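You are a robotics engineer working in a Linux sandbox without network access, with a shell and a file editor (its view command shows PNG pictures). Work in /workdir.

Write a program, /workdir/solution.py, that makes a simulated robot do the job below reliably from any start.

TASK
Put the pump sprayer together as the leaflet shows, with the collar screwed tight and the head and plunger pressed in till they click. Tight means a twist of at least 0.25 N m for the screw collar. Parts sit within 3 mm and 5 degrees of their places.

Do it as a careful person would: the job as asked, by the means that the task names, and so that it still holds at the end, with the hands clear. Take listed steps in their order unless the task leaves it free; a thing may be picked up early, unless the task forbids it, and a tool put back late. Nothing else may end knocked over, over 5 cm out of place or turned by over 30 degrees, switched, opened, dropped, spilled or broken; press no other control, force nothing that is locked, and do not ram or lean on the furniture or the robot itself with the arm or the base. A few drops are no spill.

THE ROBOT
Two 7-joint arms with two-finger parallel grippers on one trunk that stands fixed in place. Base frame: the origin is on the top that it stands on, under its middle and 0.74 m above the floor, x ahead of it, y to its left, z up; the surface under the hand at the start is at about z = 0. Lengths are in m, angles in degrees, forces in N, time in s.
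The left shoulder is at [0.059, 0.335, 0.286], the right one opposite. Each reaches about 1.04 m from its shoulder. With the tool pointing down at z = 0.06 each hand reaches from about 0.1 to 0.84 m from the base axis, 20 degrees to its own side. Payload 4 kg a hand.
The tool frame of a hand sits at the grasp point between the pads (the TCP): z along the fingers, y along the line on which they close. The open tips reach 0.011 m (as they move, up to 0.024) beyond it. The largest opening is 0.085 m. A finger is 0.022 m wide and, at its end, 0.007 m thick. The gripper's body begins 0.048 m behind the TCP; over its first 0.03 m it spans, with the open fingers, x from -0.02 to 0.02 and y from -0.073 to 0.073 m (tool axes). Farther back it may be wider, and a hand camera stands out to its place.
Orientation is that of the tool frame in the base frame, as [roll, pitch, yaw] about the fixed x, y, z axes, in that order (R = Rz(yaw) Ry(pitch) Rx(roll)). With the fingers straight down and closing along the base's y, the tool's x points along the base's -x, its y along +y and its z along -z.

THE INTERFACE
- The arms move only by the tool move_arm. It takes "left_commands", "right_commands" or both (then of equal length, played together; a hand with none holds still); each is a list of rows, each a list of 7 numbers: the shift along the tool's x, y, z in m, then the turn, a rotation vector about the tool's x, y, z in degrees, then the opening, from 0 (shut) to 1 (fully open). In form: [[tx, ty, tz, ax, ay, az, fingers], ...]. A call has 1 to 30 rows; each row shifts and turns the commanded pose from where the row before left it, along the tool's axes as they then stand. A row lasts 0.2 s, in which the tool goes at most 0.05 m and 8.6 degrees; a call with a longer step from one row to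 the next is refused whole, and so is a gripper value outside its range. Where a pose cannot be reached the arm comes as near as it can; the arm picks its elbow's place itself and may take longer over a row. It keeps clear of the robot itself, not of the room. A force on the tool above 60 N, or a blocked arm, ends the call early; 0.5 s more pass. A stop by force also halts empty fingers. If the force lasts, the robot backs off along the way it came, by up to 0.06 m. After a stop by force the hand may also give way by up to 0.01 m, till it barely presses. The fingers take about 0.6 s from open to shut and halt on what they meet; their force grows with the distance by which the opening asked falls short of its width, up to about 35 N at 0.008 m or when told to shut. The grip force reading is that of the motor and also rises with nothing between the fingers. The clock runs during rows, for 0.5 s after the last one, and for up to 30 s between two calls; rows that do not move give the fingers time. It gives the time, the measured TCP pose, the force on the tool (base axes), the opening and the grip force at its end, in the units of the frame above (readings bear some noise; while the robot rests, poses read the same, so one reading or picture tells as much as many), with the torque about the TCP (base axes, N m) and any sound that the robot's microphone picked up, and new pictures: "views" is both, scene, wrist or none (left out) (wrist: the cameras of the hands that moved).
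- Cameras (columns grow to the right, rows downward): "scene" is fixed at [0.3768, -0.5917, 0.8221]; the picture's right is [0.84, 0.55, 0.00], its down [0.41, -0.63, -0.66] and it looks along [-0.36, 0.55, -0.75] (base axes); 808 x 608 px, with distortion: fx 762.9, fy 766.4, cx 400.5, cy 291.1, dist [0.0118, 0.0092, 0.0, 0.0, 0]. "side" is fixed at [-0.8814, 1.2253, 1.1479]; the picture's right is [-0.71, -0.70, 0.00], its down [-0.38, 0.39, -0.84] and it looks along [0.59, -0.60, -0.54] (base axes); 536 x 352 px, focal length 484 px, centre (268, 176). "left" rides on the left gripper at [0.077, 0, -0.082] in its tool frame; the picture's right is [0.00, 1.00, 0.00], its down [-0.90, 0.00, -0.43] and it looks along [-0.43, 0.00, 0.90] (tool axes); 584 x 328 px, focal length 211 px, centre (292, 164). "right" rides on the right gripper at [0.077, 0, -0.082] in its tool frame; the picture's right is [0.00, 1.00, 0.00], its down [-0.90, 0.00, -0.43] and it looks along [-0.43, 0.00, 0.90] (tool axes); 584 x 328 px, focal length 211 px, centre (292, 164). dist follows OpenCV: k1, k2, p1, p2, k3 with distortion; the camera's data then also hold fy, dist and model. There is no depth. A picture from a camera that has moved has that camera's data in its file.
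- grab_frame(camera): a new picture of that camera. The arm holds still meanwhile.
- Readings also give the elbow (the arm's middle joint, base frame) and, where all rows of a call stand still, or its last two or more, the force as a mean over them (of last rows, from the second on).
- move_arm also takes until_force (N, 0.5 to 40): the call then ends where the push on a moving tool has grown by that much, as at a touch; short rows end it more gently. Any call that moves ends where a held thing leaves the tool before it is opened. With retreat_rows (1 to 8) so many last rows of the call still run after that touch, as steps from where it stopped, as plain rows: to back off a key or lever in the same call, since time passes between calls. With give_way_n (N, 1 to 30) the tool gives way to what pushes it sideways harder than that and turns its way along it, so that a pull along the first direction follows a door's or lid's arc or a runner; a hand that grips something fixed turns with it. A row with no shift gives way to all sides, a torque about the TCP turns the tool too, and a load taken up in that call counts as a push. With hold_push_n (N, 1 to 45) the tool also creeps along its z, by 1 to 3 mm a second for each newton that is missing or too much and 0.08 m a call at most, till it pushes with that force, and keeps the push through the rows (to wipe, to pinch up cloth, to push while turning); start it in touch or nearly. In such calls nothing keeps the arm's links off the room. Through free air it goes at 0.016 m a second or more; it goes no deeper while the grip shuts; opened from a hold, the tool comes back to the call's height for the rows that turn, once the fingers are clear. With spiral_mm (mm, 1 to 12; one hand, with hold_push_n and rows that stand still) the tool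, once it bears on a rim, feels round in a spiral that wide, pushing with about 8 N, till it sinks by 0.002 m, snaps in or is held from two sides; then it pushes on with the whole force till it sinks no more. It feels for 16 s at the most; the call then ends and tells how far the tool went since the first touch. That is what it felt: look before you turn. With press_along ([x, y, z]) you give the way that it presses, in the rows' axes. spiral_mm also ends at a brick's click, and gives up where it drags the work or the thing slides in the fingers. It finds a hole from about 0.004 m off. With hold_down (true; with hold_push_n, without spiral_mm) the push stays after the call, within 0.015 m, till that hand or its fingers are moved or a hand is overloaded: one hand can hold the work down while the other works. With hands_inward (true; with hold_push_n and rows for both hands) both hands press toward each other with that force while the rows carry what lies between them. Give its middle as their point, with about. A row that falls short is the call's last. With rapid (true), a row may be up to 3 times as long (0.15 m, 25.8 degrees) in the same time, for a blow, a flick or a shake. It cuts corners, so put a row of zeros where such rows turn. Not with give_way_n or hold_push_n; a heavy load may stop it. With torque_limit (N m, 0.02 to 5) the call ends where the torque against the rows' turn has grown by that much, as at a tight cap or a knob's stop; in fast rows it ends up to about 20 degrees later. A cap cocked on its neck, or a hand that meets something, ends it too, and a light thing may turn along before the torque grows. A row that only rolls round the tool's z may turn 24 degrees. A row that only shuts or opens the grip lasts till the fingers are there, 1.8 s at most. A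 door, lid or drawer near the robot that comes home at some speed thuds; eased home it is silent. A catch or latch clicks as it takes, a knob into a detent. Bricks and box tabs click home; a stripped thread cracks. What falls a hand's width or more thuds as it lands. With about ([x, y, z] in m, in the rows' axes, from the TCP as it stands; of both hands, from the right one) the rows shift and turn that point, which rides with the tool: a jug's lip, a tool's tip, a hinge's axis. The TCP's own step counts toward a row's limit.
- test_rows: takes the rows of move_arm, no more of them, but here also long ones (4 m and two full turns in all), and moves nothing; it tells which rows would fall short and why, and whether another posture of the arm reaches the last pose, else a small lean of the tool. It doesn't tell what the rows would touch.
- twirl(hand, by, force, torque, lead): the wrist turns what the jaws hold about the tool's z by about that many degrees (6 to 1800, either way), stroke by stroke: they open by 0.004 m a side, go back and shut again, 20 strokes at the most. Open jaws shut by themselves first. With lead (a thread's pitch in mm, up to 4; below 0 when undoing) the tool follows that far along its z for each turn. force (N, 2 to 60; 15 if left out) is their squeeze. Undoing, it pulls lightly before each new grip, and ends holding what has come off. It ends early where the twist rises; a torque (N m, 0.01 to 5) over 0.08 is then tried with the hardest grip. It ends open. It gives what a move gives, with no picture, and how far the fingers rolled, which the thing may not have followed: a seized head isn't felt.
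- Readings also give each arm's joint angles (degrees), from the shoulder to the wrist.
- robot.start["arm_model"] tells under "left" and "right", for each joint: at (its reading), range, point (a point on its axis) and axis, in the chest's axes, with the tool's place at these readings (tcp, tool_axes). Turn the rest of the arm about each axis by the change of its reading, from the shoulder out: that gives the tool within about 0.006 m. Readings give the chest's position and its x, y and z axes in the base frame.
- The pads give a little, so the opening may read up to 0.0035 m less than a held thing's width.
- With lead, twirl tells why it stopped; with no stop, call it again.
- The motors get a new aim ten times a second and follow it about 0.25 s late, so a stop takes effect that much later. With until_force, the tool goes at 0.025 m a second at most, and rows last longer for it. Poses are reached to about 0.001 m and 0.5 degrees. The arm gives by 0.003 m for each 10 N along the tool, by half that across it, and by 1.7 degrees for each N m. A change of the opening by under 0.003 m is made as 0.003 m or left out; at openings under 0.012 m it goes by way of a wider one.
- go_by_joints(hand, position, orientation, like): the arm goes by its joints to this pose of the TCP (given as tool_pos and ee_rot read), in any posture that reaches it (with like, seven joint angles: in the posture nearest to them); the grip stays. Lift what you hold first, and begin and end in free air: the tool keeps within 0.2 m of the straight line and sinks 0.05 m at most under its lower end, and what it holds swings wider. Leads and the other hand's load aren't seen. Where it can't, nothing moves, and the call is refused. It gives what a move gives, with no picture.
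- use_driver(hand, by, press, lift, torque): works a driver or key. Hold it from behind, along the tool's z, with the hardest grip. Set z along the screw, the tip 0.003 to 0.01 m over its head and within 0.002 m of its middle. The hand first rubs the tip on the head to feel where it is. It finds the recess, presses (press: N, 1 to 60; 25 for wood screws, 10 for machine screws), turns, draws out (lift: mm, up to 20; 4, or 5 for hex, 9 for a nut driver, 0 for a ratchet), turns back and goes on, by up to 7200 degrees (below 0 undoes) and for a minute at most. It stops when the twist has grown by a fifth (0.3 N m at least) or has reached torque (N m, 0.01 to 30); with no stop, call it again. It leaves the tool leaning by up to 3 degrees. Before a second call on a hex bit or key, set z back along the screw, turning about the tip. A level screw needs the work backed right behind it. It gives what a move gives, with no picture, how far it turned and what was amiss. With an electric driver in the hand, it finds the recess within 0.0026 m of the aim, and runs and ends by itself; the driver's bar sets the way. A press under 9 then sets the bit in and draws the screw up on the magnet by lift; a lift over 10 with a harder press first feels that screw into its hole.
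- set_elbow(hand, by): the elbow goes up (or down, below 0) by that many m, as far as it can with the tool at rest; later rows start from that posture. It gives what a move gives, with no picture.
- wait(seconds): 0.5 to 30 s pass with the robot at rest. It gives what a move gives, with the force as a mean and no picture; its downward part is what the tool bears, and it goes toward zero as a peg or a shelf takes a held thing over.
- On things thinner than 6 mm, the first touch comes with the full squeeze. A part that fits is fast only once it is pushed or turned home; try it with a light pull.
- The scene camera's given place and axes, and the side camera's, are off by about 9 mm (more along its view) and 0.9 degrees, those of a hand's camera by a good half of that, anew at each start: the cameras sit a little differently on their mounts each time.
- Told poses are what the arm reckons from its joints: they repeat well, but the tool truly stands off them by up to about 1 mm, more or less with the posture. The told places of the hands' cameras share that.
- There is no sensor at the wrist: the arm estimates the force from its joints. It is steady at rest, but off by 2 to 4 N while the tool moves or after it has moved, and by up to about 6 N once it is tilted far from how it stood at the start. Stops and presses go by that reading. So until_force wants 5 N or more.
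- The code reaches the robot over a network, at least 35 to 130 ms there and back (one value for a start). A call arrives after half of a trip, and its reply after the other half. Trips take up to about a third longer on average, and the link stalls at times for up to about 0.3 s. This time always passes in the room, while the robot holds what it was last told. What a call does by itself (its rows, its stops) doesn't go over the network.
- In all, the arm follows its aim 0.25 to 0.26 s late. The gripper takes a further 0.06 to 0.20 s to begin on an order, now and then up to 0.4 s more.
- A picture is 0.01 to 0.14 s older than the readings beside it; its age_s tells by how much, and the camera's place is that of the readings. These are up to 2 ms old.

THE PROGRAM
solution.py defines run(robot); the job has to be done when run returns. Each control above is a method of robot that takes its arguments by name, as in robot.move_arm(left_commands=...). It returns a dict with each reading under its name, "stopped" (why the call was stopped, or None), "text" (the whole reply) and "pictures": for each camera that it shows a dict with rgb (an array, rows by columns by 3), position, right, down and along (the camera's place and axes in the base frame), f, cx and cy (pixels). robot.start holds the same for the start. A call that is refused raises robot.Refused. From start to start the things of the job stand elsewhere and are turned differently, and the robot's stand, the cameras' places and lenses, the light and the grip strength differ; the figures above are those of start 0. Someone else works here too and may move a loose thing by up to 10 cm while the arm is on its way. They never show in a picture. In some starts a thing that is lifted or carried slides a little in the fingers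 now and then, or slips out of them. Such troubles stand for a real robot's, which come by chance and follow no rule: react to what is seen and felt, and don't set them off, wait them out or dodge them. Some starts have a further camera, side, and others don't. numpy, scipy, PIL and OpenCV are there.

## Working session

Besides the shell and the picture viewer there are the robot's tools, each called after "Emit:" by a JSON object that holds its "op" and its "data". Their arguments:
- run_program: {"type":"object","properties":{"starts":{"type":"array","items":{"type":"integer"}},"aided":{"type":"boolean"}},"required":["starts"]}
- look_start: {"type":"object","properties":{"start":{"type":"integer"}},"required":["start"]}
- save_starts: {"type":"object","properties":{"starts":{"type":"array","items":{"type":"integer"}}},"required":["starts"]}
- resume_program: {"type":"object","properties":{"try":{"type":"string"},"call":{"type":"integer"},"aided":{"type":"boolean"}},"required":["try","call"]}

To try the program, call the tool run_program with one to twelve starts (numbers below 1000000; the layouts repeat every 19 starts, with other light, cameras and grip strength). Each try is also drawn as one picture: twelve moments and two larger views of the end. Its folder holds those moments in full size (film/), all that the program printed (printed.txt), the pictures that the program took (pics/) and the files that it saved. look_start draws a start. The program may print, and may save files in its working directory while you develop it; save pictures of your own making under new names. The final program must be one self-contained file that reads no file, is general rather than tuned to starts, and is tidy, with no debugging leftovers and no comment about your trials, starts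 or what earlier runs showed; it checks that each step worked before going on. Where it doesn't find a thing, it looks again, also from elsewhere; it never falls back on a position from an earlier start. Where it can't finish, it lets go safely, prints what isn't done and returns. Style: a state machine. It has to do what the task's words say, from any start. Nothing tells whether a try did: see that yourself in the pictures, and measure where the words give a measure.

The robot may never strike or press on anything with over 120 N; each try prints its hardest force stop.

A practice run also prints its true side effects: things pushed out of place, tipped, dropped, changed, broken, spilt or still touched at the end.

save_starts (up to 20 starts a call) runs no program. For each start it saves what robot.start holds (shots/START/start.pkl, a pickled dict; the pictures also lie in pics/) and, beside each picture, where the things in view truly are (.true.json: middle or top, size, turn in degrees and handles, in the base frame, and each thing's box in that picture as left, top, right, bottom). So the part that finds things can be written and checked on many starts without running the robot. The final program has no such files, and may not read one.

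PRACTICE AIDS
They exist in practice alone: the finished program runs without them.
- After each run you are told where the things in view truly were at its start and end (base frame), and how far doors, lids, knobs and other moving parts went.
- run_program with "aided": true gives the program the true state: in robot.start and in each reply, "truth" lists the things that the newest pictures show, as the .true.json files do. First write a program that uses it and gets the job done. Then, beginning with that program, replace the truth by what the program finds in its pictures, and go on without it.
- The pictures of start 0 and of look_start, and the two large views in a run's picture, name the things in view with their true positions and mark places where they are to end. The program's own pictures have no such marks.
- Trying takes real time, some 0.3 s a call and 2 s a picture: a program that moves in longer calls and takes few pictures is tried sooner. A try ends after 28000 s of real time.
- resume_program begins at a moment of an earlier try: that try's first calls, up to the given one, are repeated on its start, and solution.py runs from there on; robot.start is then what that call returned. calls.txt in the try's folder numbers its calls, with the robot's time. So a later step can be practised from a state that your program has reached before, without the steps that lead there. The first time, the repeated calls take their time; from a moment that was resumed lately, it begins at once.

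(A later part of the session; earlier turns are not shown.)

```bash
cd /workdir; ls; ls dev dev/p; cat dev/build.sh; cat /tmp/g.py; diff -r dev/p dev/p_v6
```

```text
dev
pics
rect_leaf.py
runs
shots
solution.py
start0
v
dev:
autofit.py
base.py
build.sh
cal1.py
calls.py
cases.py
data.py
dims.py
e1.py
e10.py
e2.py
e3.py
e4.py
e5.py
e6.py
e7.py
e8.py
e9.py
e_drop.py
extras.py
final.py
geo1.py
held.py
kin.py
logger.py
mont.py
notes.py
offline.py
p
p_old
p_v2
p_v3
p_v4
p_v5
p_v6
pic.py
refcal.py
refmounts.pkl
resume.py
selfmounts.pkl
show.py
sim.py
t1.py
t_cal.py
t_cal2.py
t_fallen.py
t_grip.py
t_lean.py
t_loose.py
t_map.py
t_nudge.py
t_plan.py
t_plans.py
t_route.py
t_search.py
t_sight.py
t_spins.py
t_survey.py
t_tight.py
t_track.py
t_track2.py
t_track3.py
t_ways.py
trace.py
truth.py
x_drop.py
x_drop2.py

dev/p:
10_geometry.py
15_parts.py
20_arm.py
30_plan.py
40_shapes.py
45_vision.py
50_finding.py
60_machine.py
#!/bin/sh
cd /workdir; python - <<'P'
import glob
open('dev/final.py','w').write('\n\n\n'.join(open(f).read().strip('\n') for f in sorted(glob.glob('dev/p/[1-6]*.py')))+'\n')
P
if [ "$1" = final ]; then cp dev/final.py solution.py; else cat dev/final.py dev/trace.py $1 > solution.py; fi
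python -m pyflakes dev/final.py 2>/dev/null; python -c "exec(open('/workdir/solution.py').read())" && wc -l solution.py
def go(A,spy,say):
    A.grip=None;A.arm.opening=A.arm.width
    st=A.search;n=0
    while A.done==0 and n<40:
        nm=st.__name__;n+=1
        try: st=st()
        except Setback as e: print(nm,e);st=A.recover
        T=A.table['seal'] if A.grip is None else A.arm.pose@A.grip
        if nm not in('recover',):print(nm,A.arm.side,A.arm.width,round(180-float(tilt(A.arm.pose))),'est',moved(T,(0,0,-0.006)).round(3),round(float(tilt(T))),[(t['centre'],t['tilt']) for k,t in spy.truth.items() if 'seal' in k])
diff -r dev/p/50_finding.py dev/p_v6/50_finding.py
89c89
< def find_loose(views, part, table, cells, enough):
---
> def find_loose(views, part, covers, cells, enough):
91c91
<     shape, covers, found = SHAPES[part.name], table.covers(part.name), []
---
>     shape, found = SHAPES[part.name], []
103,104d102
<         if part in (SEAL, COLLAR) and clearance(table.solids(part), pose, np.array(part.balls)) > 0.01:
<             continue    # with nothing to lean on, a ring lies flat
diff -r dev/p/60_machine.py dev/p_v6/60_machine.py
40d39
<         self.gripped = 0.0              # the fingers' opening as it was taken
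187,192d185
<     def let_go_gently(self):
<         """Opens the fingers bit by bit, so that the part neither springs nor tumbles away."""
<         for width in np.arange(self.arm.width + 0.005, self.handle.opening, 0.005):
<             self.arm.set_opening(width)
<         self.let_go()
< 
243c236
<                 found.append(find_loose(views, part, self.table, CELLS, SURE))
---
>                 found.append(find_loose(views, part, covers, CELLS, SURE))
263c256
<         fit, pose = find_loose(views, part, self.table, cells_near(frame(middle), 0.13), 1.0)
---
>         fit, pose = find_loose(views, part, self.table.covers(name), cells_near(frame(middle), 0.13), 1.0)
298c291
<         self.gripped, self.remedies = arm.width, 0
---
>         self.remedies = 0
327c320
<         self.let_go_gently()
---
>         self.let_go()
344c337
<         """Brings the part to just over its hole and makes sure that it is still held as it was."""
---
>         """Brings the part to just over its hole; one that takes a hard push must be seen to be still in line."""
350,352d342
<         if part is SEAL and abs(arm.width - self.gripped) > 0.002:
<             print("aim (seal): it has shifted in the fingers")
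<             return self.put_back
508c498
<         self.let_go_gently()
---
>         self.let_go()
```

```bash
cd /workdir; cat dev/p/60_machine*
```

```text
# ---------------------------------------------------------------- the state machine

LOOKOUTS = tuple(pointing_down((x, y, 0.36), heading) for x, y, heading in (
    (0.22, 0.0, 0), (0.2, 0.0, 150), (0.25, 0.17, 60), (0.25, -0.17, -60), (0.36, 0.0, -100), (0.36, 0.0, 100)))
ALL_SIDES = (-120, 0, 120)
RACK_LEVEL = [(Block("wood", (-1, -1, 0), (1, 1, 0.129)), frame())]   # hides what hangs inside the rack
BARREL_HOLE = shift(x=0.06)     # in the rack, from the plunger's hole
PATIENCE = 70           # the effort spent on one part, in states and costs of setbacks, before the work is given up
REMEDIES = 2            # how often something is tried again before the part is taken afresh
SEATED = 0.0025         # how far a part may stand above its seat
LEVEL = 4.0             # how far it may be tilted there


class Assembly:
    """Each state is a method that does its work, checks it and returns the next state.

    survey -> calibrate_other_hand -> (approach -> take -> lift -> carry -> aim -> fit -> check) per part -> finish.
    From check a part may go to coax, press, level, tighten or loosen and is then checked again.
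    A setback leads to recover, and from there to another try at the bottle, to put_back or to a search for the part.
    A fallen part goes through inspect, and through lay_down if it lies so that it cannot be put in at once.
    When the patience is spent, give_up frees the hand and the work ends.
    """

    def __init__(self, robot):
        self.link = Link(robot)
        self.arms = [Arm(self.link, side) for side in ("left", "right")]
        self.arm = self.arms[1]
        self.table = Table()
        self.necks = {}                 # the bottle's pose as each arm reckons it
        self.stores = {}                # where the parts waited at first
        self.close_views = []           # of the bottle by the arm at work, since it was last touched
        self.done = 0                   # how many parts are in place
        self.fast = set()               # the parts that have clicked home or are screwed tight
        self.handle = SEAL.handle       # where the part is taken,
        self.grasp = frame()            # with the tool at this pose in its frame
        self.blocked = []               # the arms and tool poses with which a part could not be taken
        self.taken = self.grip = None   # the held part in the tool's frame: as it was taken, and as last seen
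        self.gripped = 0.0              # the fingers' opening as it was taken
        self.target = None              # the part's pose with its top face at the height of the neck
        self.remedies = 0               # tried since the part was last taken or let go

    def run(self):
        state, effort = self.survey, collections.Counter()
        while state:
            effort[self.part] += 1
            ending = state in (self.give_up, self.finish)
            try:
                state = self.give_up if effort[self.part] > PATIENCE and not ending else state()
            except Setback as setback:
                print(f"{state.__name__} ({self.part.name}): {setback}")
                effort[self.part] += setback.cost
                if isinstance(setback, Blocked) and state in (self.approach, self.take):
                    self.blocked.append((self.arm, self.table[self.part.name] @ self.grasp))
                state = None if ending else self.recover
        left = ", ".join(part.name for part in STEPS[self.done:])
        print(f"Not done: {left}." if left else "The sprayer is assembled.")

    # ------------------------------------------------------------ what the states share

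    @property
    def part(self):
        return STEPS[min(self.done, len(STEPS) - 1)]

    @property
    def holding(self):
        return self.grip is not None and self.arm.width > 0.3 * self.handle.width and self.arm.reading("grip_force") > 5

    @property
    def errand(self):
        """The state that follows once the part is lifted."""
        return self.carry if self.handle is self.part.handle else self.lay_down

    def space(self, arm=None, without=None):
        """An arm's room; for the idle arm, as it will be once the arm at work is parked."""
        arm = arm or self.arm
        other = self.other(arm)
        joints = other.chain.posture(other.rest) if other is self.arm else other.joints
        return Space(arm, other, joints, self.table, without)

    def other(self, arm):
        return self.arms[1 - self.arms.index(arm)]

    def use(self, arm):
        if arm is not self.arm:
            travel(self.space(), self.arm.rest)
            self.arm, self.close_views = arm, []
            if arm in self.necks:
                self.table["bottle"] = self.necks[arm]

    def plans(self, place, direct=True):
        spaces = [self.space(arm, self.part) for arm in self.arms]
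        if direct:
            return direct_plans(spaces, self.arm, self.part, place, self.on_axis("bottle", 0))
        return laying_plans(spaces, self.arm, self.part, place)

    def look_from(self, pose):
        travel(self.space(), pose)
        if self.arm.opening < FULL_OPENING:
            self.arm.set_opening(FULL_OPENING)
        return self.arm.look()

    def look_for(self, name, finder, views, enough, fewest=1):
        """Puts a thing on the map, looking from one place after another until the finder's score is enough."""
        lookouts = [pose for pose in LOOKOUTS if self.arm.chain.posture(pose) is not None]
        while True:
            fit, pose = finder(views) if len(views) >= fewest else (0.0, None)
            if fit > (enough if lookouts else SEEN):
                self.table[name] = pose
                return
            if not lookouts:
                raise DeadEnd(f"the {name} is nowhere to be seen")
            views.insert(0, self.look_from(lookouts.pop(0)))

    def look_round(self, point, spins):
        """Views from over a point, with the hand turned to each of these angles."""
        poses = viewpoints(self.space(), point, spins)
        if len(poses) < 2:
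            raise DeadEnd("there is no room to look at it")
        return [self.look_from(pose) for pose in poses]

    def sweep(self):
        axis = self.table["bottle"][:2, 3]
        return [view for height in (0.32, 0.2) for view in self.look_round((*axis, height), ALL_SIDES)]

    def close_up(self):
        if not self.close_views:
            top = max(pose[2, 3] for pose in self.table.values() if gap(pose, self.table["bottle"]) < 0.03)
            self.close_views = self.look_round((*self.table["bottle"][:2, 3], top + 0.045), (-90, 90))
        return self.close_views

    def on_axis(self, name, height):
        """The upright pose on a thing's axis, so high over the neck, turned as the head has to be."""
        return frame((*self.table[name][:2, 3], NECK_HEIGHT + height), self.table["nest"][:3, :3])

    def seat(self):
        return self.on_axis("bottle", COLLAR_TIGHT if self.part is COLLAR and COLLAR in self.fast else self.part.seat)

    def measure_host(self):
        """Measures the axis that the part goes on, as the arm at work reckons it; tells whether it was seen."""
        name = self.part.host
        pose, shifts = self.table[name], grid((0, 0.004, 5e-4), (1, 0.004, 5e-4))
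        fit, pose = follow(self.close_up(), SHAPES[name], pose, frame(pose[:3, 3]), [shifts],
                           (0.003, 0.003, 0.001, 0, 0, 0), self.table.covers(name))
        if fit > SEEN:
            self.table[name] = pose
        return fit > SEEN

    def relocate(self, reach):
        """Looks at the part again and tells how far it is from where it was thought to be."""
        name = self.part.name
        fit, pose = locate(self.arm.look(), name, self.table[name], reach, self.table.covers(name))
        if fit < SEEN:
            raise Setback("it is not where it was last seen")
        shifted, self.table[name] = gap(pose, self.table[name]), pose
        return shifted

    def check_hold(self):
        if not self.holding:
            raise Setback("it has slipped out of the fingers")

    def carry_to(self, goal):
        travel(self.space(without=self.part), goal, balls_at(self.part, self.grip))
        self.check_hold()

    def tool_at(self, height):
        """The tool's pose that has the held part's top face so high over the neck."""
        return raised(self.target, height) @ np.linalg.inv(self.grip)

    def hangs(self, pose):
        """Whether the part, at this pose, has yet to pass its last edge."""
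        return pose[2, 3] - NECK_HEIGHT > self.part.gates[-1] - 0.005

    def is_fast(self):
        """Whether the part is screwed tight or has been heard to click home."""
        if self.part.clicks and any(word in sound for sound in self.link.sounds for word in ("snap", "click")):
            self.fast.add(self.part)
        self.link.sounds.clear()
        return self.part in self.fast

    def let_go(self):
        self.grip = None
        self.arm.set_opening(self.handle.opening)
        check_free(self.arm.rise(LOOK_HEIGHT))

    def let_go_gently(self):
        """Opens the fingers bit by bit, so that the part neither springs nor tumbles away."""
        for width in np.arange(self.arm.width + 0.005, self.handle.opening, 0.005):
            self.arm.set_opening(width)
        self.let_go()

    # ------------------------------------------------------------ the states

    def survey(self):
        """Finds everything on the table with one hand's camera, and calibrates that camera."""
        for arm in self.arms:
            check_free(arm.rise(max(0.0, 0.38 - arm.pose[2, 3])))
        self.use(self.other(self.arm))
        table, views = self.table, []

        def look_for_fixture(name, shape, point, headings):
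            covers = table.covers(name)
            self.look_for(name, lambda views: find_heading(views, shape, point, headings, covers), views, SURE)

        def look_for_part(part, more_covers=(), cells=CELLS, enough=SURE):
            covers = [*table.covers(part.name), *more_covers]
            self.look_for(part.name, lambda views: search(views, part.name, part.stored, covers, cells), views, enough)

        table.clear()
        self.look_for("bottle", lambda views: search(views[:1], "bottle", NECK_HEIGHT, []), views, SEEN)
        views += self.sweep()
        table.update(calibrate(views, table, ["bottle"]))
        self.look_for("leaflet", find_leaflet, views, SEEN)
        look_for_fixture("nest", SHAPES["nest"], table["bottle"][:3, 3], range(45, 135, 2))
        for part in (SEAL, COLLAR, HEAD):
            look_for_part(part)
        look_for_part(PLUNGER, RACK_LEVEL)
        look_for_fixture("rack", RACK_TOP, table["plunger"][:3, 3] * (1, 1, 0), range(0, 360, 2))
        look_for_part(BARREL, cells=(table["rack"] @ BARREL_HOLE)[None, :3, 3], enough=SEEN)
        table["barrel"][:3, :3] = table["rack"][:3, :3]
        table["board"] = raised(table["head"], -HEAD.stored)
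        table.update(calibrate(views, table, LANDMARKS))
        self.necks = {self.arm: table["bottle"]}
        return self.calibrate_other_hand

    def calibrate_other_hand(self):
        self.use(self.other(self.arm))
        self.table.update(calibrate(self.sweep(), self.table, LANDMARKS))
        self.necks[self.arm] = self.table["bottle"]
        self.stores = {part: self.table[part.name] for part in STEPS}
        return self.approach

    def search(self):
        """Looks for a part that has been moved or has slipped out of the fingers."""
        part, name = self.part, self.part.name
        covers = self.table.covers(name)

        def finder(views):
            stored = np.mean(sorted(locate(view, name, self.stores[part], 0.005, covers)[0] for view in views)[-2:])
            found = [(stored + DOUBT, self.stores[part]), sighting(views[:2], part, self.seat(), covers)]
            if highest(found)[0] < SURE:
                found.append(find_loose(views, part, self.table, CELLS, SURE))
            return highest(found)

        self.look_for(name, finder, [], SURE, fewest=2)
        self.close_views = []
        if gap(self.table[name], self.table["bottle"]) < 0.02:
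            return self.check
        fallen = self.table[name] is not self.stores[part] and (self.taken is not None or tilt(self.table[name]) > 1)
        return self.inspect if fallen else self.approach

    def inspect(self):
        """Looks closely at a part that has fallen, from several sides, to see how it lies."""
        part, name = self.part, self.part.name
        middle = middle_of(part, self.table[name])
        inward = unit((OPEN_AIR - middle) * (1, 1, 0))
        options = itertools.product((middle + 0.115 * UP + aside * inward for aside in (0, 0.05, 0.1, 0.2)),
                                    (self.arm, self.other(self.arm)))
        over, arm = max(options, key=lambda pair: len(viewpoints(self.space(pair[1]), pair[0], ALL_SIDES)))
        self.use(arm)
        views = self.look_round(over, ALL_SIDES)
        fit, pose = find_loose(views, part, self.table, cells_near(frame(middle), 0.13), 1.0)
        if fit < SEEN:
            raise DeadEnd("it is not where it seemed to be")
        self.table[name] = pose
        return self.approach

    def approach(self):
        """Chooses an arm and a grasp, and hovers over the part for a closer look."""
        part, place = self.part, self.table[self.part.name]
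        for arm, self.handle, self.grasp in itertools.chain(self.plans(place), self.plans(place, direct=False)):
            if all(arm is not other or angle_between(pose, place @ self.grasp) > 25 for other, pose in self.blocked):
                break
        else:
            self.blocked = []
            raise DeadEnd("there is no way to take it")
        self.use(arm)
        if part.host != "bottle" and not self.measure_host():
            print(f"approach ({part.name}): the {part.host} is not as it was left")
            self.done, self.close_views = self.done - 1, []
            return self.check
        self.arm.set_opening(self.handle.opening)
        travel(self.space(), raised(place @ self.grasp, LOOK_HEIGHT))
        return self.take if self.relocate(0.012) < 0.005 else self.approach

    def take(self):
        """Lowers the open fingers round the part, makes sure that it is still there and grips it."""
        part, arm = self.part, self.arm
        goal = self.table[part.name] @ self.grasp
        check_free(arm.line(raised(goal, 0.032), step=0.02))
        if arm.feel(goal, 10):
            raise Blocked("the fingers have met something")
        if self.relocate(0.005) > 0.003:
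            raise Setback("it has moved")
        arm.set_opening(0.0)
        self.taken = self.grip = self.handle.squared(np.linalg.inv(arm.pose) @ self.table[part.name])
        self.gripped, self.remedies = arm.width, 0
        if not self.holding:
            raise Setback("the fingers closed on nothing")
        return self.lift

    def lift(self):
        """Draws the part straight up, feeling for the way out if its lower end catches under a rim."""
        arm = self.arm
        clear = arm.pose[2, 3] + lift_from(self.part, self.table[self.part.name])
        for _ in range(REMEDIES):
            caught = arm.feel(raised(arm.pose, clear - arm.pose[2, 3]), 12)
            self.check_hold()
            if not caught:
                return self.errand
            arm.press(8, 3, way=UP, spiral_mm=3)
        print(f"lift ({self.part.name}): it is caught")
        return self.put_back

    def lay_down(self):
        """Sets a part that lay awkwardly down on a free spot, so that it can be taken the right way."""
        arm, space, load = self.arm, self.space(without=self.part), balls_at(self.part, self.grip)
        ways = itertools.islice(layings(space, self.part, self.grip, self.handle.opening), 16)
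        goals = [goal for goal in ways if space.route(arm.joints, raised(goal, 0.04), arm.width, load)]
        if not goals:
            raise Setback("there is no place to lay it down")
        goal = next((goal for goal in goals if any(self.plans(goal @ self.grip))), goals[0])
        self.carry_to(raised(goal, 0.04))
        arm.feel(goal, 6)
        self.table[self.part.name] = arm.pose @ self.grip
        self.let_go_gently()
        return self.inspect

    def carry(self):
        """Brings the part over the bottle and sees how it sits in the fingers there."""
        part, arm = self.part, self.arm
        self.target = best_placing(self.space(without=part), part, np.linalg.inv(self.grip),
                                   self.on_axis(part.host, 0), arm.joints[6])
        if self.target is None:
            raise Setback("there is no way to place it")
        self.carry_to(self.tool_at(part.gates[0] + 0.025))
        if part is not SEAL:
            fit, grip = track(arm.look(), part, self.taken)
            self.grip = grip if fit > SEEN else self.taken
        return self.aim

    def aim(self):
        """Brings the part to just over its hole and makes sure that it is still held as it was."""
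        part, arm = self.part, self.arm
        self.close_views = []
        check_free(arm.line(self.tool_at(part.gates[0] + 0.012), step=0.007))
        arm.feel(self.tool_at(part.gates[0] + 0.004), 7)
        self.check_hold()
        if part is SEAL and abs(arm.width - self.gripped) > 0.002:
            print("aim (seal): it has shifted in the fingers")
            return self.put_back
        if part.clicks and self.remedies < REMEDIES:
            fit, grip = track(arm.look(), part, self.grip)
            if fit > SEEN and (angle_between(grip, self.grip) > 1.5 or gap(grip, self.grip) > 0.0015):
                raise Setback("it has slid in the fingers")
        return self.fit

    def fit(self):
        """Lowers the part into its place, feeling for the hole if an edge catches, and pushes it home."""
        part, arm = self.part, self.arm
        for height in (*(gate + 0.004 for gate in part.gates[1:]), part.seat - 0.004):
            if part is COLLAR and height < part.gates[1]:
                self.target[:2, 3] = self.table["bottle"][:2, 3]    # once over the barrel, it has to meet the thread
            if arm.feel(self.tool_at(height), 7):
                break
        self.check_hold()
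        if part is not SEAL:
            for _ in part.gates:
                if self.hangs(arm.pose @ self.grip):
                    arm.press(part.push, 3, spiral_mm=4 * (1 + self.remedies))
            if self.hangs(arm.pose @ self.grip):
                raise Setback("it does not find its hole")
            proud = (arm.pose @ self.grip)[2, 3] - self.seat()[2, 3]
            home = self.is_fast() if part.clicks else proud <= SEATED
            if not home:
                arm.press(part.push, 8)
        self.table[part.name] = arm.pose @ self.grip
        self.remedies = 0
        self.let_go()
        return self.check

    def check(self):
        """Measures how the part sits on the bottle and decides what it still needs."""
        part, seat = self.part, self.seat()
        fit, pose = sighting(self.close_up(), part, seat, self.table.covers(part.name))
        if fit < SEEN:
            raise Setback("it is not on the bottle")
        self.table[part.name] = pose
        proud = pose[2, 3] - seat[2, 3]
        seated = proud < SEATED and tilt(pose) < LEVEL
        if self.is_fast():
            if not seated and part is COLLAR:
                return self.loosen
            if not seated and self.remedies < REMEDIES:
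                return self.press
        elif part is SEAL:
            if not seated:
                return self.coax if self.remedies < 2 * REMEDIES else self.approach
        elif self.hangs(pose):
            return self.approach
        elif part.clicks:               # it sticks by now, so a pull on it would lift the bottle
            askew = part is HEAD and abs(pose[2, 0]) > math.sin(math.radians(1.2))
            return self.give_up if self.remedies >= 5 * REMEDIES else self.level if askew else self.press
        elif not seated:
            return self.press if self.remedies < REMEDIES else self.approach
        elif part is COLLAR:
            past_thread = proud < -0.006
            return self.approach if past_thread or self.remedies >= REMEDIES else self.tighten
        self.done, self.remedies, self.blocked, self.taken = self.done + 1, 0, [], None
        return self.approach if self.done < len(STEPS) else self.finish

    def touch(self, spot, width):
        """Sets both fingertips down on a spot of the part, so far apart and side by side across its slope."""
        arm, top = self.arm, self.table[self.part.name]
        spot = moved(top, spot)
        along = bearing(top[:3, 0]) if self.part is HEAD else bearing(top[:3, 2]) + 90
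        ahead = bearing(spot - arm.chain.shoulder)
        goal = pointing_down(spot, ahead + wrapped(along - ahead, 180)) @ shift(z=-fingertip(width))
        self.remedies += 1
        self.close_views = []
        arm.set_opening(width)
        travel(self.space(), raised(goal, 0.03))
        arm.feel(raised(goal, -0.005), 6)

    def coax(self):
        """Rubs a cocked seal round under the fingertips until it drops into the neck."""
        self.touch((0, 0, 0), SEAL.handle.width - 0.013)
        self.arm.press(1.5 * SEAL.push, 3, spiral_mm=2 + 2 * self.remedies)
        self.arm.rise(0.04)
        return self.check

    def press(self):
        """Presses on the part's top face, drawing a cocked part's high side in to the hole."""
        part, arm = self.part, self.arm
        self.touch((0, 0, 0), part.handle.width - 0.013)
        for _ in range(5):
            before = arm.pose[2, 3]
            arm.press(1.5 * part.push, 8, way=unit(self.table[part.name][:3, 2] * (2, 2, -1)))
            if self.is_fast() or before - arm.pose[2, 3] < 0.001:
                break
        arm.rise(0.04)
        return self.check

    def level(self):
        """Eases the high end of a jammed head down to the level: its lance, or its handle beside the trigger."""
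        slope = self.table["head"][2, 0]
        lever, width = (0.036, 0.0) if slope > 0 else (-0.04, 0.016)
        self.touch((lever, 0, -0.005), width)
        height = self.arm.pose[2, 3] - lever * slope - 0.001    # the pads and the nest give by so much
        for force in range(10, 70, 5):
            if self.arm.pose[2, 3] > height:
                self.arm.press(min(force, 45), 3)
        self.arm.rise(0.04)
        return self.check

    def twirl_collar(self, degrees, calls):
        """Turns the collar stroke by stroke; tells whether the twist rose to the torque that was set."""
        arm, top = self.arm, self.table["collar"][:3, 3]
        goal = frame(top) @ COLLAR.handle.grasp(bearing(top - arm.chain.shoulder), 0)
        self.remedies += 1
        self.close_views = []
        self.handle = COLLAR.handle
        arm.set_opening(self.handle.opening)
        travel(self.space(), raised(goal, LOOK_HEIGHT))
        check_free(arm.line(raised(goal, 0.025), step=0.02))
        if arm.feel(goal, 10):
            raise Blocked("the fingers have met something")
        torque = TIGHTENING if degrees > 0 else 2 * TIGHTENING
        replies = (self.link.call("twirl", hand=arm.side, by=degrees, force=25, torque=torque,
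                                  lead=math.copysign(THREAD_PITCH, degrees)) for _ in range(calls))
        tight = any("rose to the torque" in (reply["stopped"] or "") for reply in replies)
        self.let_go()
        return tight

    def tighten(self):
        if self.twirl_collar(1500, 3):
            self.fast.add(COLLAR)
        return self.check

    def loosen(self):
        """Undoes a collar that went tight before it was down, so that its thread can start afresh."""
        self.twirl_collar(-720, 1)
        self.fast.remove(COLLAR)
        return self.check

    def recover(self):
        """Backs off after a setback and takes up the work from what the hand holds."""
        if not self.stores:
            return self.survey
        if not self.holding:
            self.let_go()
            return self.search
        held = self.arm.pose @ self.grip
        if gap(held, self.table["bottle"]) < 0.03:
            self.arm.feel(raised(self.arm.pose, NECK_HEIGHT + self.part.gates[0] + 0.025 - held[2, 3]), 20)
        self.remedies += 1
        return self.errand if self.remedies <= REMEDIES else self.put_back

    def put_back(self):
        """Returns the held part to where it was taken from."""
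        arm, goal = self.arm, self.table[self.part.name] @ np.linalg.inv(self.grip)
        if gap(arm.pose, goal) > 0.015:
            self.carry_to(raised(goal, lift_from(self.part, self.table[self.part.name])))
        if arm.feel(goal, 7) and arm.pose[2, 3] - goal[2, 3] > 0.01:
            arm.press(8, 3, spiral_mm=6)
            arm.feel(raised(arm.pose, goal[2, 3] - arm.pose[2, 3]), 7)
        self.let_go_gently()
        return self.search

    def give_up(self):
        if self.holding:
            self.put_back()
        else:
            self.let_go()
        return self.finish

    def finish(self):
        travel(self.space(), self.arm.rest)


def run(robot):
    Assembly(robot).run()
```

Emit:
{"op": "resume_program", "data": {"try": "068_start719", "call": 52, "aided": true}}

```text
start 719: the program ran to its end; ended at 300 s after 44 calls; force stops 0; side effects: none; picture: runs/070_start719/film.png
truly, at the start (base frame, m): neck seal middle [0.038, 0.217, 0.006], turned -113.0 degrees; pump barrel middle [0.23, 0.27, 0.092], turned -90.0 degrees; screw collar middle [0.034, -0.193, 0.011], turned -76.0 degrees; sprayer head middle [0.25, -0.248, 0.025], turned -90.0 degrees; pump plunger middle [0.23, 0.21, 0.099], turned -90.0 degrees; sprayer leaflet middle [0.451, -0.062, 0.133], turned -73.0 degrees; sprayer bottle middle [0.21, 0.0, 0.069], turned -90.0 degrees
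truly, at the end (base frame, m): neck seal middle [0.209, 0.0, 0.127], turned -173.0 degrees; pump barrel middle [0.23, 0.27, 0.092], turned -90.0 degrees; screw collar middle [0.034, -0.193, 0.011], turned -76.0 degrees; sprayer head middle [0.25, -0.248, 0.025], turned -90.0 degrees; pump plunger middle [0.23, 0.21, 0.099], turned -90.0 degrees; sprayer bottle middle [0.21, 0.0, 0.069], turned -90.0 degrees; sprayer leaflet middle [0.451, -0.062, 0.133], turned -73.0 degrees; glass polish tub middle [0.58, 0.52, 0.045], turned -72.0 degrees
search right 0.0847 0 est [0.029 0.25  0.006] 0 [([0.028, 0.247, 0.006], 0)]
inspect left 0.0851 0 est [0.029 0.247 0.006] 0 [([0.028, 0.247, 0.006], 0)]
approach right 0.0519 25 est [0.027 0.247 0.006] 0 [([0.028, 0.247, 0.006], 0)]
take right 0.018 25 est [0.026 0.246 0.006] 0 [([0.028, 0.248, 0.006], 0)]
lift right 0.018 25 est [0.027 0.246 0.065] 0 [([0.028, 0.247, 0.066], 3)]
carry right 0.018 25 est [0.209 0.    0.159] 0 [([0.209, 0.0, 0.163], 5)]
aim right 0.018 25 est [ 0.21  -0.     0.139] 0 [([0.21, 0.0, 0.143], 5)]
fit right 0.0519 25 est [0.21  0.    0.133] 0 [([0.209, 0.0, 0.127], 0)]
check right 0.0847 0 est [ 0.209 -0.     0.125] 0 [([0.209, 0.0, 0.127], 0)]
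```

```bash
cd /workdir; ls runs | tail -5; cat runs/068_start719/printed.txt | head -50; echo; cat runs/069_start719/printed.txt | head -40; cat runs/068_start719/calls.txt | cut -c1-150 | sed -n 40,75p
```

```text
067_start722
067_start723
068_start719
069_start719
070_start719
start [0.2097, 0.0001, 0.1813] [0.2, 1.4, -0.1] ([0.208, 0.0, 0.202], 5) ([0.21, 0.0, 0.069], 0) 
0.0141 [2.09830210e-01 1.85948090e-04 1.66700812e-01]
put_back [0.0365, 0.2157, 0.0862] [0.6, 1.0, -1.3] ([0.078, 0.21, 0.006], 180) 
0.0519
search [0.2496, 0.1704, 0.3602] [-0.9, 1.7, -1.9] ([0.078, 0.21, 0.006], 180) 
0.0847
inspect [0.081, 0.2112, 0.2959] [-1.1, -1.1, 0.5] ([0.078, 0.21, 0.006], 180) 
0.0851
approach [0.0862, 0.1981, 0.0899] [0.6, 0.7, 0.1] ([0.078, 0.21, 0.006], 180) 
0.0524
approach [0.0916, 0.193, 0.0889] [0.5, 1.7, 1.1] ([0.078, 0.21, 0.006], 180) 
0.0524
Traceback (most recent call last):
  File "solution.py", line 1838, in run
    try: go(A,spy,say)
         ~~^^^^^^^^^^^
  File "solution.py", line 1845, in go
    nm=st.__name__;st=st();A.arm.pause(views='wrist');say(nm,'seal');print(A.arm.width)
                      ~~^^
  File "solution.py", line 1793, in g
    try: return fn(self)
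                ~~^^^^^^
  File "solution.py", line 1549, in take
    raise Setback("the fingers closed on nothing")
<run_path>.Setback: the fingers closed on nothing

w 0.014 0.0143 [0.0382, 0.2159, 0.0262] [-1.9, 0.4, 0.0] ([0.038, 0.216, 0.019], 86) 
w 0.018 0.0185 [0.0382, 0.2159, 0.0261] [-1.7, 0.5, 0.0] ([0.037, 0.217, 0.019], 83) 
w 0.022 0.0224 [0.0382, 0.2159, 0.0261] [-1.7, 0.5, 0.0] ([0.036, 0.218, 0.019], 79) 
w 0.026 0.0264 [0.0382, 0.2159, 0.026] [-1.8, 0.5, 0.0] ([0.036, 0.219, 0.019], 76) 
w 0.030 0.0304 [0.0382, 0.2159, 0.026] [-1.7, 0.5, 0.0] ([0.035, 0.22, 0.018], 72) 
w 0.034 0.0343 [0.0382, 0.2159, 0.026] [-1.7, 0.6, 0.0] ([0.034, 0.221, 0.018], 68) 
w 0.038 0.0385 [0.0382, 0.2159, 0.0259] [-1.7, 0.6, -0.1] ([0.034, 0.222, 0.017], 64) 
w 0.042 0.0425 [0.0383, 0.2159, 0.0259] [-1.7, 0.6, 0.0] ([0.033, 0.223, 0.016], 60) 
w 0.046 0.0464 [0.0383, 0.2159, 0.0258] [-1.7, 0.6, -0.1] ([0.032, 0.224, 0.016], 56) 
w 0.050 0.0504 [0.0383, 0.2159, 0.0258] [-1.8, 0.6, 0.0] ([0.031, 0.225, 0.015], 51) 
end [0.0387, 0.2154, 0.0861] [-0.4, 0.8, -1.3] ([0.025, 0.235, 0.006], 0) 
40 158.7 s move_arm
41 159.5 s move_arm
42 160.9 s move_arm
43 163.8 s move_arm
44 166.1 s go_by_joints
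45 167.1 s move_arm
46 167.8 s move_arm
47 168.7 s move_arm
48 171.1 s go_by_joints
49 174.0 s move_arm
50 175.3 s move_arm
51 176.5 s move_arm
52 177.2 s move_arm
53 187.1 s go_by_joints
54 188.2 s move_arm
55 188.9 s move_arm
56 197.2 s go_by_joints
57 197.9 s move_arm
58 204.8 s go_by_joints
59 205.5 s move_arm
60 207.1 s move_arm
61 210.6 s go_by_joints
62 213.9 s go_by_joints
63 216.7 s go_by_joints
64 219.4 s go_by_joints
65 222.2 s go_by_joints
66 222.9 s move_arm
67 224.0 s move_arm
68 230.8 s go_by_joints
69 231.5 s move_arm
70 238.3 s go_by_joints
71 239.2 s move_arm
72 240.0 s move_arm
73 243.3 s move_arm
74 247.2 s move_arm
75 250.4 s go_by_joints
```

```bash
cd /workdir; cat dev/resume.py; cat dev/p/15_parts.py
```

```text
"""resume.py RUN CALL SCRIPT : solution.py that rebuilds the machine as it was after that call and runs go(A, spy)"""
exec(open('/workdir/dev/notes.py').read().split("if __name__")[0])
import base64,subprocess
run,call=sys.argv[1],int(sys.argv[2]);st,log,N=load(run)
n=[x for x in N if x['i']<=call][-1]
L=lambda v:None if v is None else np.asarray(v).tolist()
S=dict(model=st['arm_model'],table={k:L(v) for k,v in n['table'].items()},stores={k:L(v) for k,v in N[1]['table'].items()},necks={N[0]['arm']:L(N[0]['table']['bottle']),N[1]['arm']:L(N[1]['table']['bottle'])},
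  arm=n['arm'],part=n['part'],grip=L(n['grip']),taken=L(n['taken']),mounts={k:L(v) for k,v in N[1]['mounts'].items()},gains={k:L(v) for k,v in N[1]['gains'].items()})
open('/tmp/x.py','w').write('\nS='+repr(S)+'''
class Spy2(Spy):
    def __getattr__(s,n):
        f=Spy.__getattr__(s,n)
        def g(**kw):
            r=f(**kw);s.truth.update({t['name']:t for t in LOG[-1][3].get('truth') or []});return r
        return g
def run(robot):
    spy=Spy2(robot);spy.truth={};spy.start={**robot.start,'arm_model':S['model']};A=Assembly(spy);M=lambda v:None if v is None else np.array(v)
    A.table=Table({k:M(v) for k,v in S['table'].items()});A.stores={p:M(S['stores'][p.name]) for p in STEPS}
    A.arm=A.arms[S['arm']=='right'];A.done=[p.name for p in STEPS].index(S['part']);A.grip=M(S['grip']);A.taken=M(S['taken']);A.handle=A.part.handle
    A.fast={p for p in STEPS[2:A.done]}
    for a in A.arms:
        c=Camera.__new__(Camera);c.mount=c.told_mount=M(S['mounts'][a.side]);c.gains=M(S['gains'][a.side]);a.camera=c;A.necks[a]=M(S['necks'][a.side])
        a.opening=0.0 if a is A.arm and A.grip is not None else a.width
    def say(label,*names):
        print(label,A.arm.reading('tool_pos'),A.arm.reading('force'),*[(t['centre'],t['tilt']) for n in names for k,t in spy.truth.items() if n in k],A.link.sounds or '')
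    try: go(A,spy,say)
    finally:
        pickle.dump((pack(spy.start),LOG),open('log.pkl','wb'));pickle.dump(NOTES,open('notes.pkl','wb'))
'''+open(sys.argv[3]).read())
subprocess.run(['/workdir/dev/build.sh','/tmp/x.py'])


# ---------------------------------------------------------------- the parts

@dataclass(frozen=True, eq=False)
class Handle:
    """A round place where the fingers can close on a part."""
    pose: np.ndarray    # its middle in the part's frame, with z along its axis
    width: float
    bite: float         # how far the fingertips reach past its middle
    leans: range = range(-70, 71, 5)    # of the tool against its axis
    headings: range = range(0, 360, 5)
    play: float = 0.022     # between it and the open fingers

    @property
    def opening(self):
        return self.width + self.play

    def grasp(self, heading, lean):
        """The tool's pose in the part's frame."""
        middle = (0, 0, 0.005 * abs(math.sin(math.radians(lean))))
        return self.pose @ pointing_down(middle, heading, lean) @ shift(z=self.bite - fingertip(self.width))

    def squared(self, grip):
        """The part's pose in the tool frame once the pads have centred this place and lie flat on it."""
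        held, between_pads = grip @ self.pose, (1, 0, 1)
        spin = Rotation.align_vectors([held[:3, 2] * between_pads], [held[:3, 2]])[0].as_matrix()
        return frame(held[:3, 3] * between_pads, spin @ held[:3, :3]) @ np.linalg.inv(self.pose)


@dataclass(frozen=True, eq=False)
class Part:
    name: str
    host: str           # the thing on whose axis it goes
    handle: Handle      # by which it is put in
    spares: tuple       # handles by which it can be moved when it has fallen
    stored: float       # the height of the top face where it waits
    lift: float         # how far it has to rise to come free
    gates: tuple        # heights of the top face over the neck at which an edge has to find a hole
    seat: float         # the height of the top face over the neck when it is in place
    push: float         # the force that takes it home
    balls: tuple        # its shape, as rows of x, y, z and radius
    rests: tuple        # the ways to rest on the table, the handiest first
    clicks: bool = False
    spins: range = range(0, 360, 20)    # the angles about its axis at which it may go in


def resting(height, tip=0.0, roll=0.0):
    return shift(z=height) @ turn("y", tip) @ turn("x", roll)


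def crosswise(axis, width, heights):
    """Handles along a rod, which the fingers take from the side."""
    leans = (*range(-120, -59, 10), *range(60, 121, 10))
    return tuple(Handle(axis @ shift(z=height), width, min(0.008, 0.002 + width / 3), leans) for height in heights)


LANCE = resting(-0.0122, tip=90)

SEAL = Part("seal", "bottle", Handle(shift(z=-0.003), 0.040, 0.005, play=0.012),
            spares=(Handle(resting(-0.009, 180), 0.030, 0.004),),
            stored=0.012, lift=0.06, gates=(0.012,), seat=0.004, push=8.0,
            balls=((0, 0, -0.012, 0.02),),
            rests=(resting(0.012), resting(0, 180)))
BARREL = Part("barrel", "bottle", Handle(shift(z=-0.016), 0.024, 0.012),
              spares=crosswise(frame(), 0.025, (-0.06, -0.088)) + crosswise(frame(), 0.0065, (-0.12, -0.145)),
              stored=0.170, lift=0.135, gates=(0.160, 0.106), seat=0.044, push=10.0,
              balls=((0, 0, -0.012, 0.013), (0, 0, -0.038, 0.02), (0, 0, -0.065, 0.013), (0, 0, -0.09, 0.013),
                     (0, 0, -0.12, 0.008), (0, 0, -0.148, 0.008), (0, 0, -0.16, 0.008)),
              rests=(resting(0.024, 83.4), resting(0.072, 64), resting(0.112, 46), resting(0.013, 100),
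                     resting(0.156), resting(0.286)),
              spins=range(0, 360, 90))  # at other angles to the head, the two bind
COLLAR = Part("collar", "barrel", Handle(shift(z=-0.009), 0.052, 0.008),
              spares=(Handle(resting(-0.013, 180), 0.052, 0.008),),
              stored=0.022, lift=0.06, gates=(0.066, 0.047, 0.030), seat=0.021, push=8.0,
              balls=((0, 0, -0.018, 0.028),),
              rests=(resting(0.022), resting(0, 180)))
HEAD = Part("head", "barrel", Handle(shift(z=-0.012), 0.038, 0.011, headings=(0, 180)),
            spares=crosswise(LANCE, 0.011, (0.034, 0.058)),
            stored=0.040, lift=0.06, gates=(0.075,), seat=0.044, push=30.0, clicks=True, spins=range(1),
            balls=((0, 0, -0.018, 0.021), (-0.035, 0, -0.013, 0.014), (-0.06, 0, -0.013, 0.014),
                   (-0.083, 0, -0.013, 0.014), (0.035, 0, -0.013, 0.01), (0.06, 0, -0.013, 0.01),
                   (0.086, 0, -0.013, 0.01)),
            rests=(resting(0.031), resting(0.019, roll=90), resting(0.019, roll=-90), resting(0, roll=180)))
PLUNGER = Part("plunger", "head", Handle(shift(z=-0.009), 0.034, 0.009),
               spares=crosswise(frame(), 0.008, (-0.042, -0.065, -0.09)),
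               stored=0.158, lift=0.11, gates=(0.162,), seat=0.072, push=25.0, clicks=True,
               balls=((0, 0, -0.016, 0.018), (0, 0, -0.05, 0.011), (0, 0, -0.08, 0.011), (0, 0, -0.108, 0.011)),
               rests=(resting(0.018, 84.9), resting(0.118), resting(0.056, 65), resting(0.084, 47),
                      resting(0.016, 102), resting(0.248)))
STEPS = (SEAL, BARREL, COLLAR, HEAD, PLUNGER)

NECK_HEIGHT = 0.129
COLLAR_TIGHT = 0.012    # the collar's top over the neck once it is screwed down
THREAD_PITCH = 3.0      # mm
TIGHTENING = 0.4        # N m


def balls_at(part, pose):
    balls = np.array(part.balls)
    return np.c_[moved(pose, balls[:, :3]), balls[:, 3]]


def middle_of(part, pose):
    return balls_at(part, pose)[:, :3].mean(0)


def lift_from(part, pose):
    """How far to lift a part from this pose; one that stands high up is free already."""
    return min(part.lift, max(0.02, 0.31 - pose[2, 3]))
```

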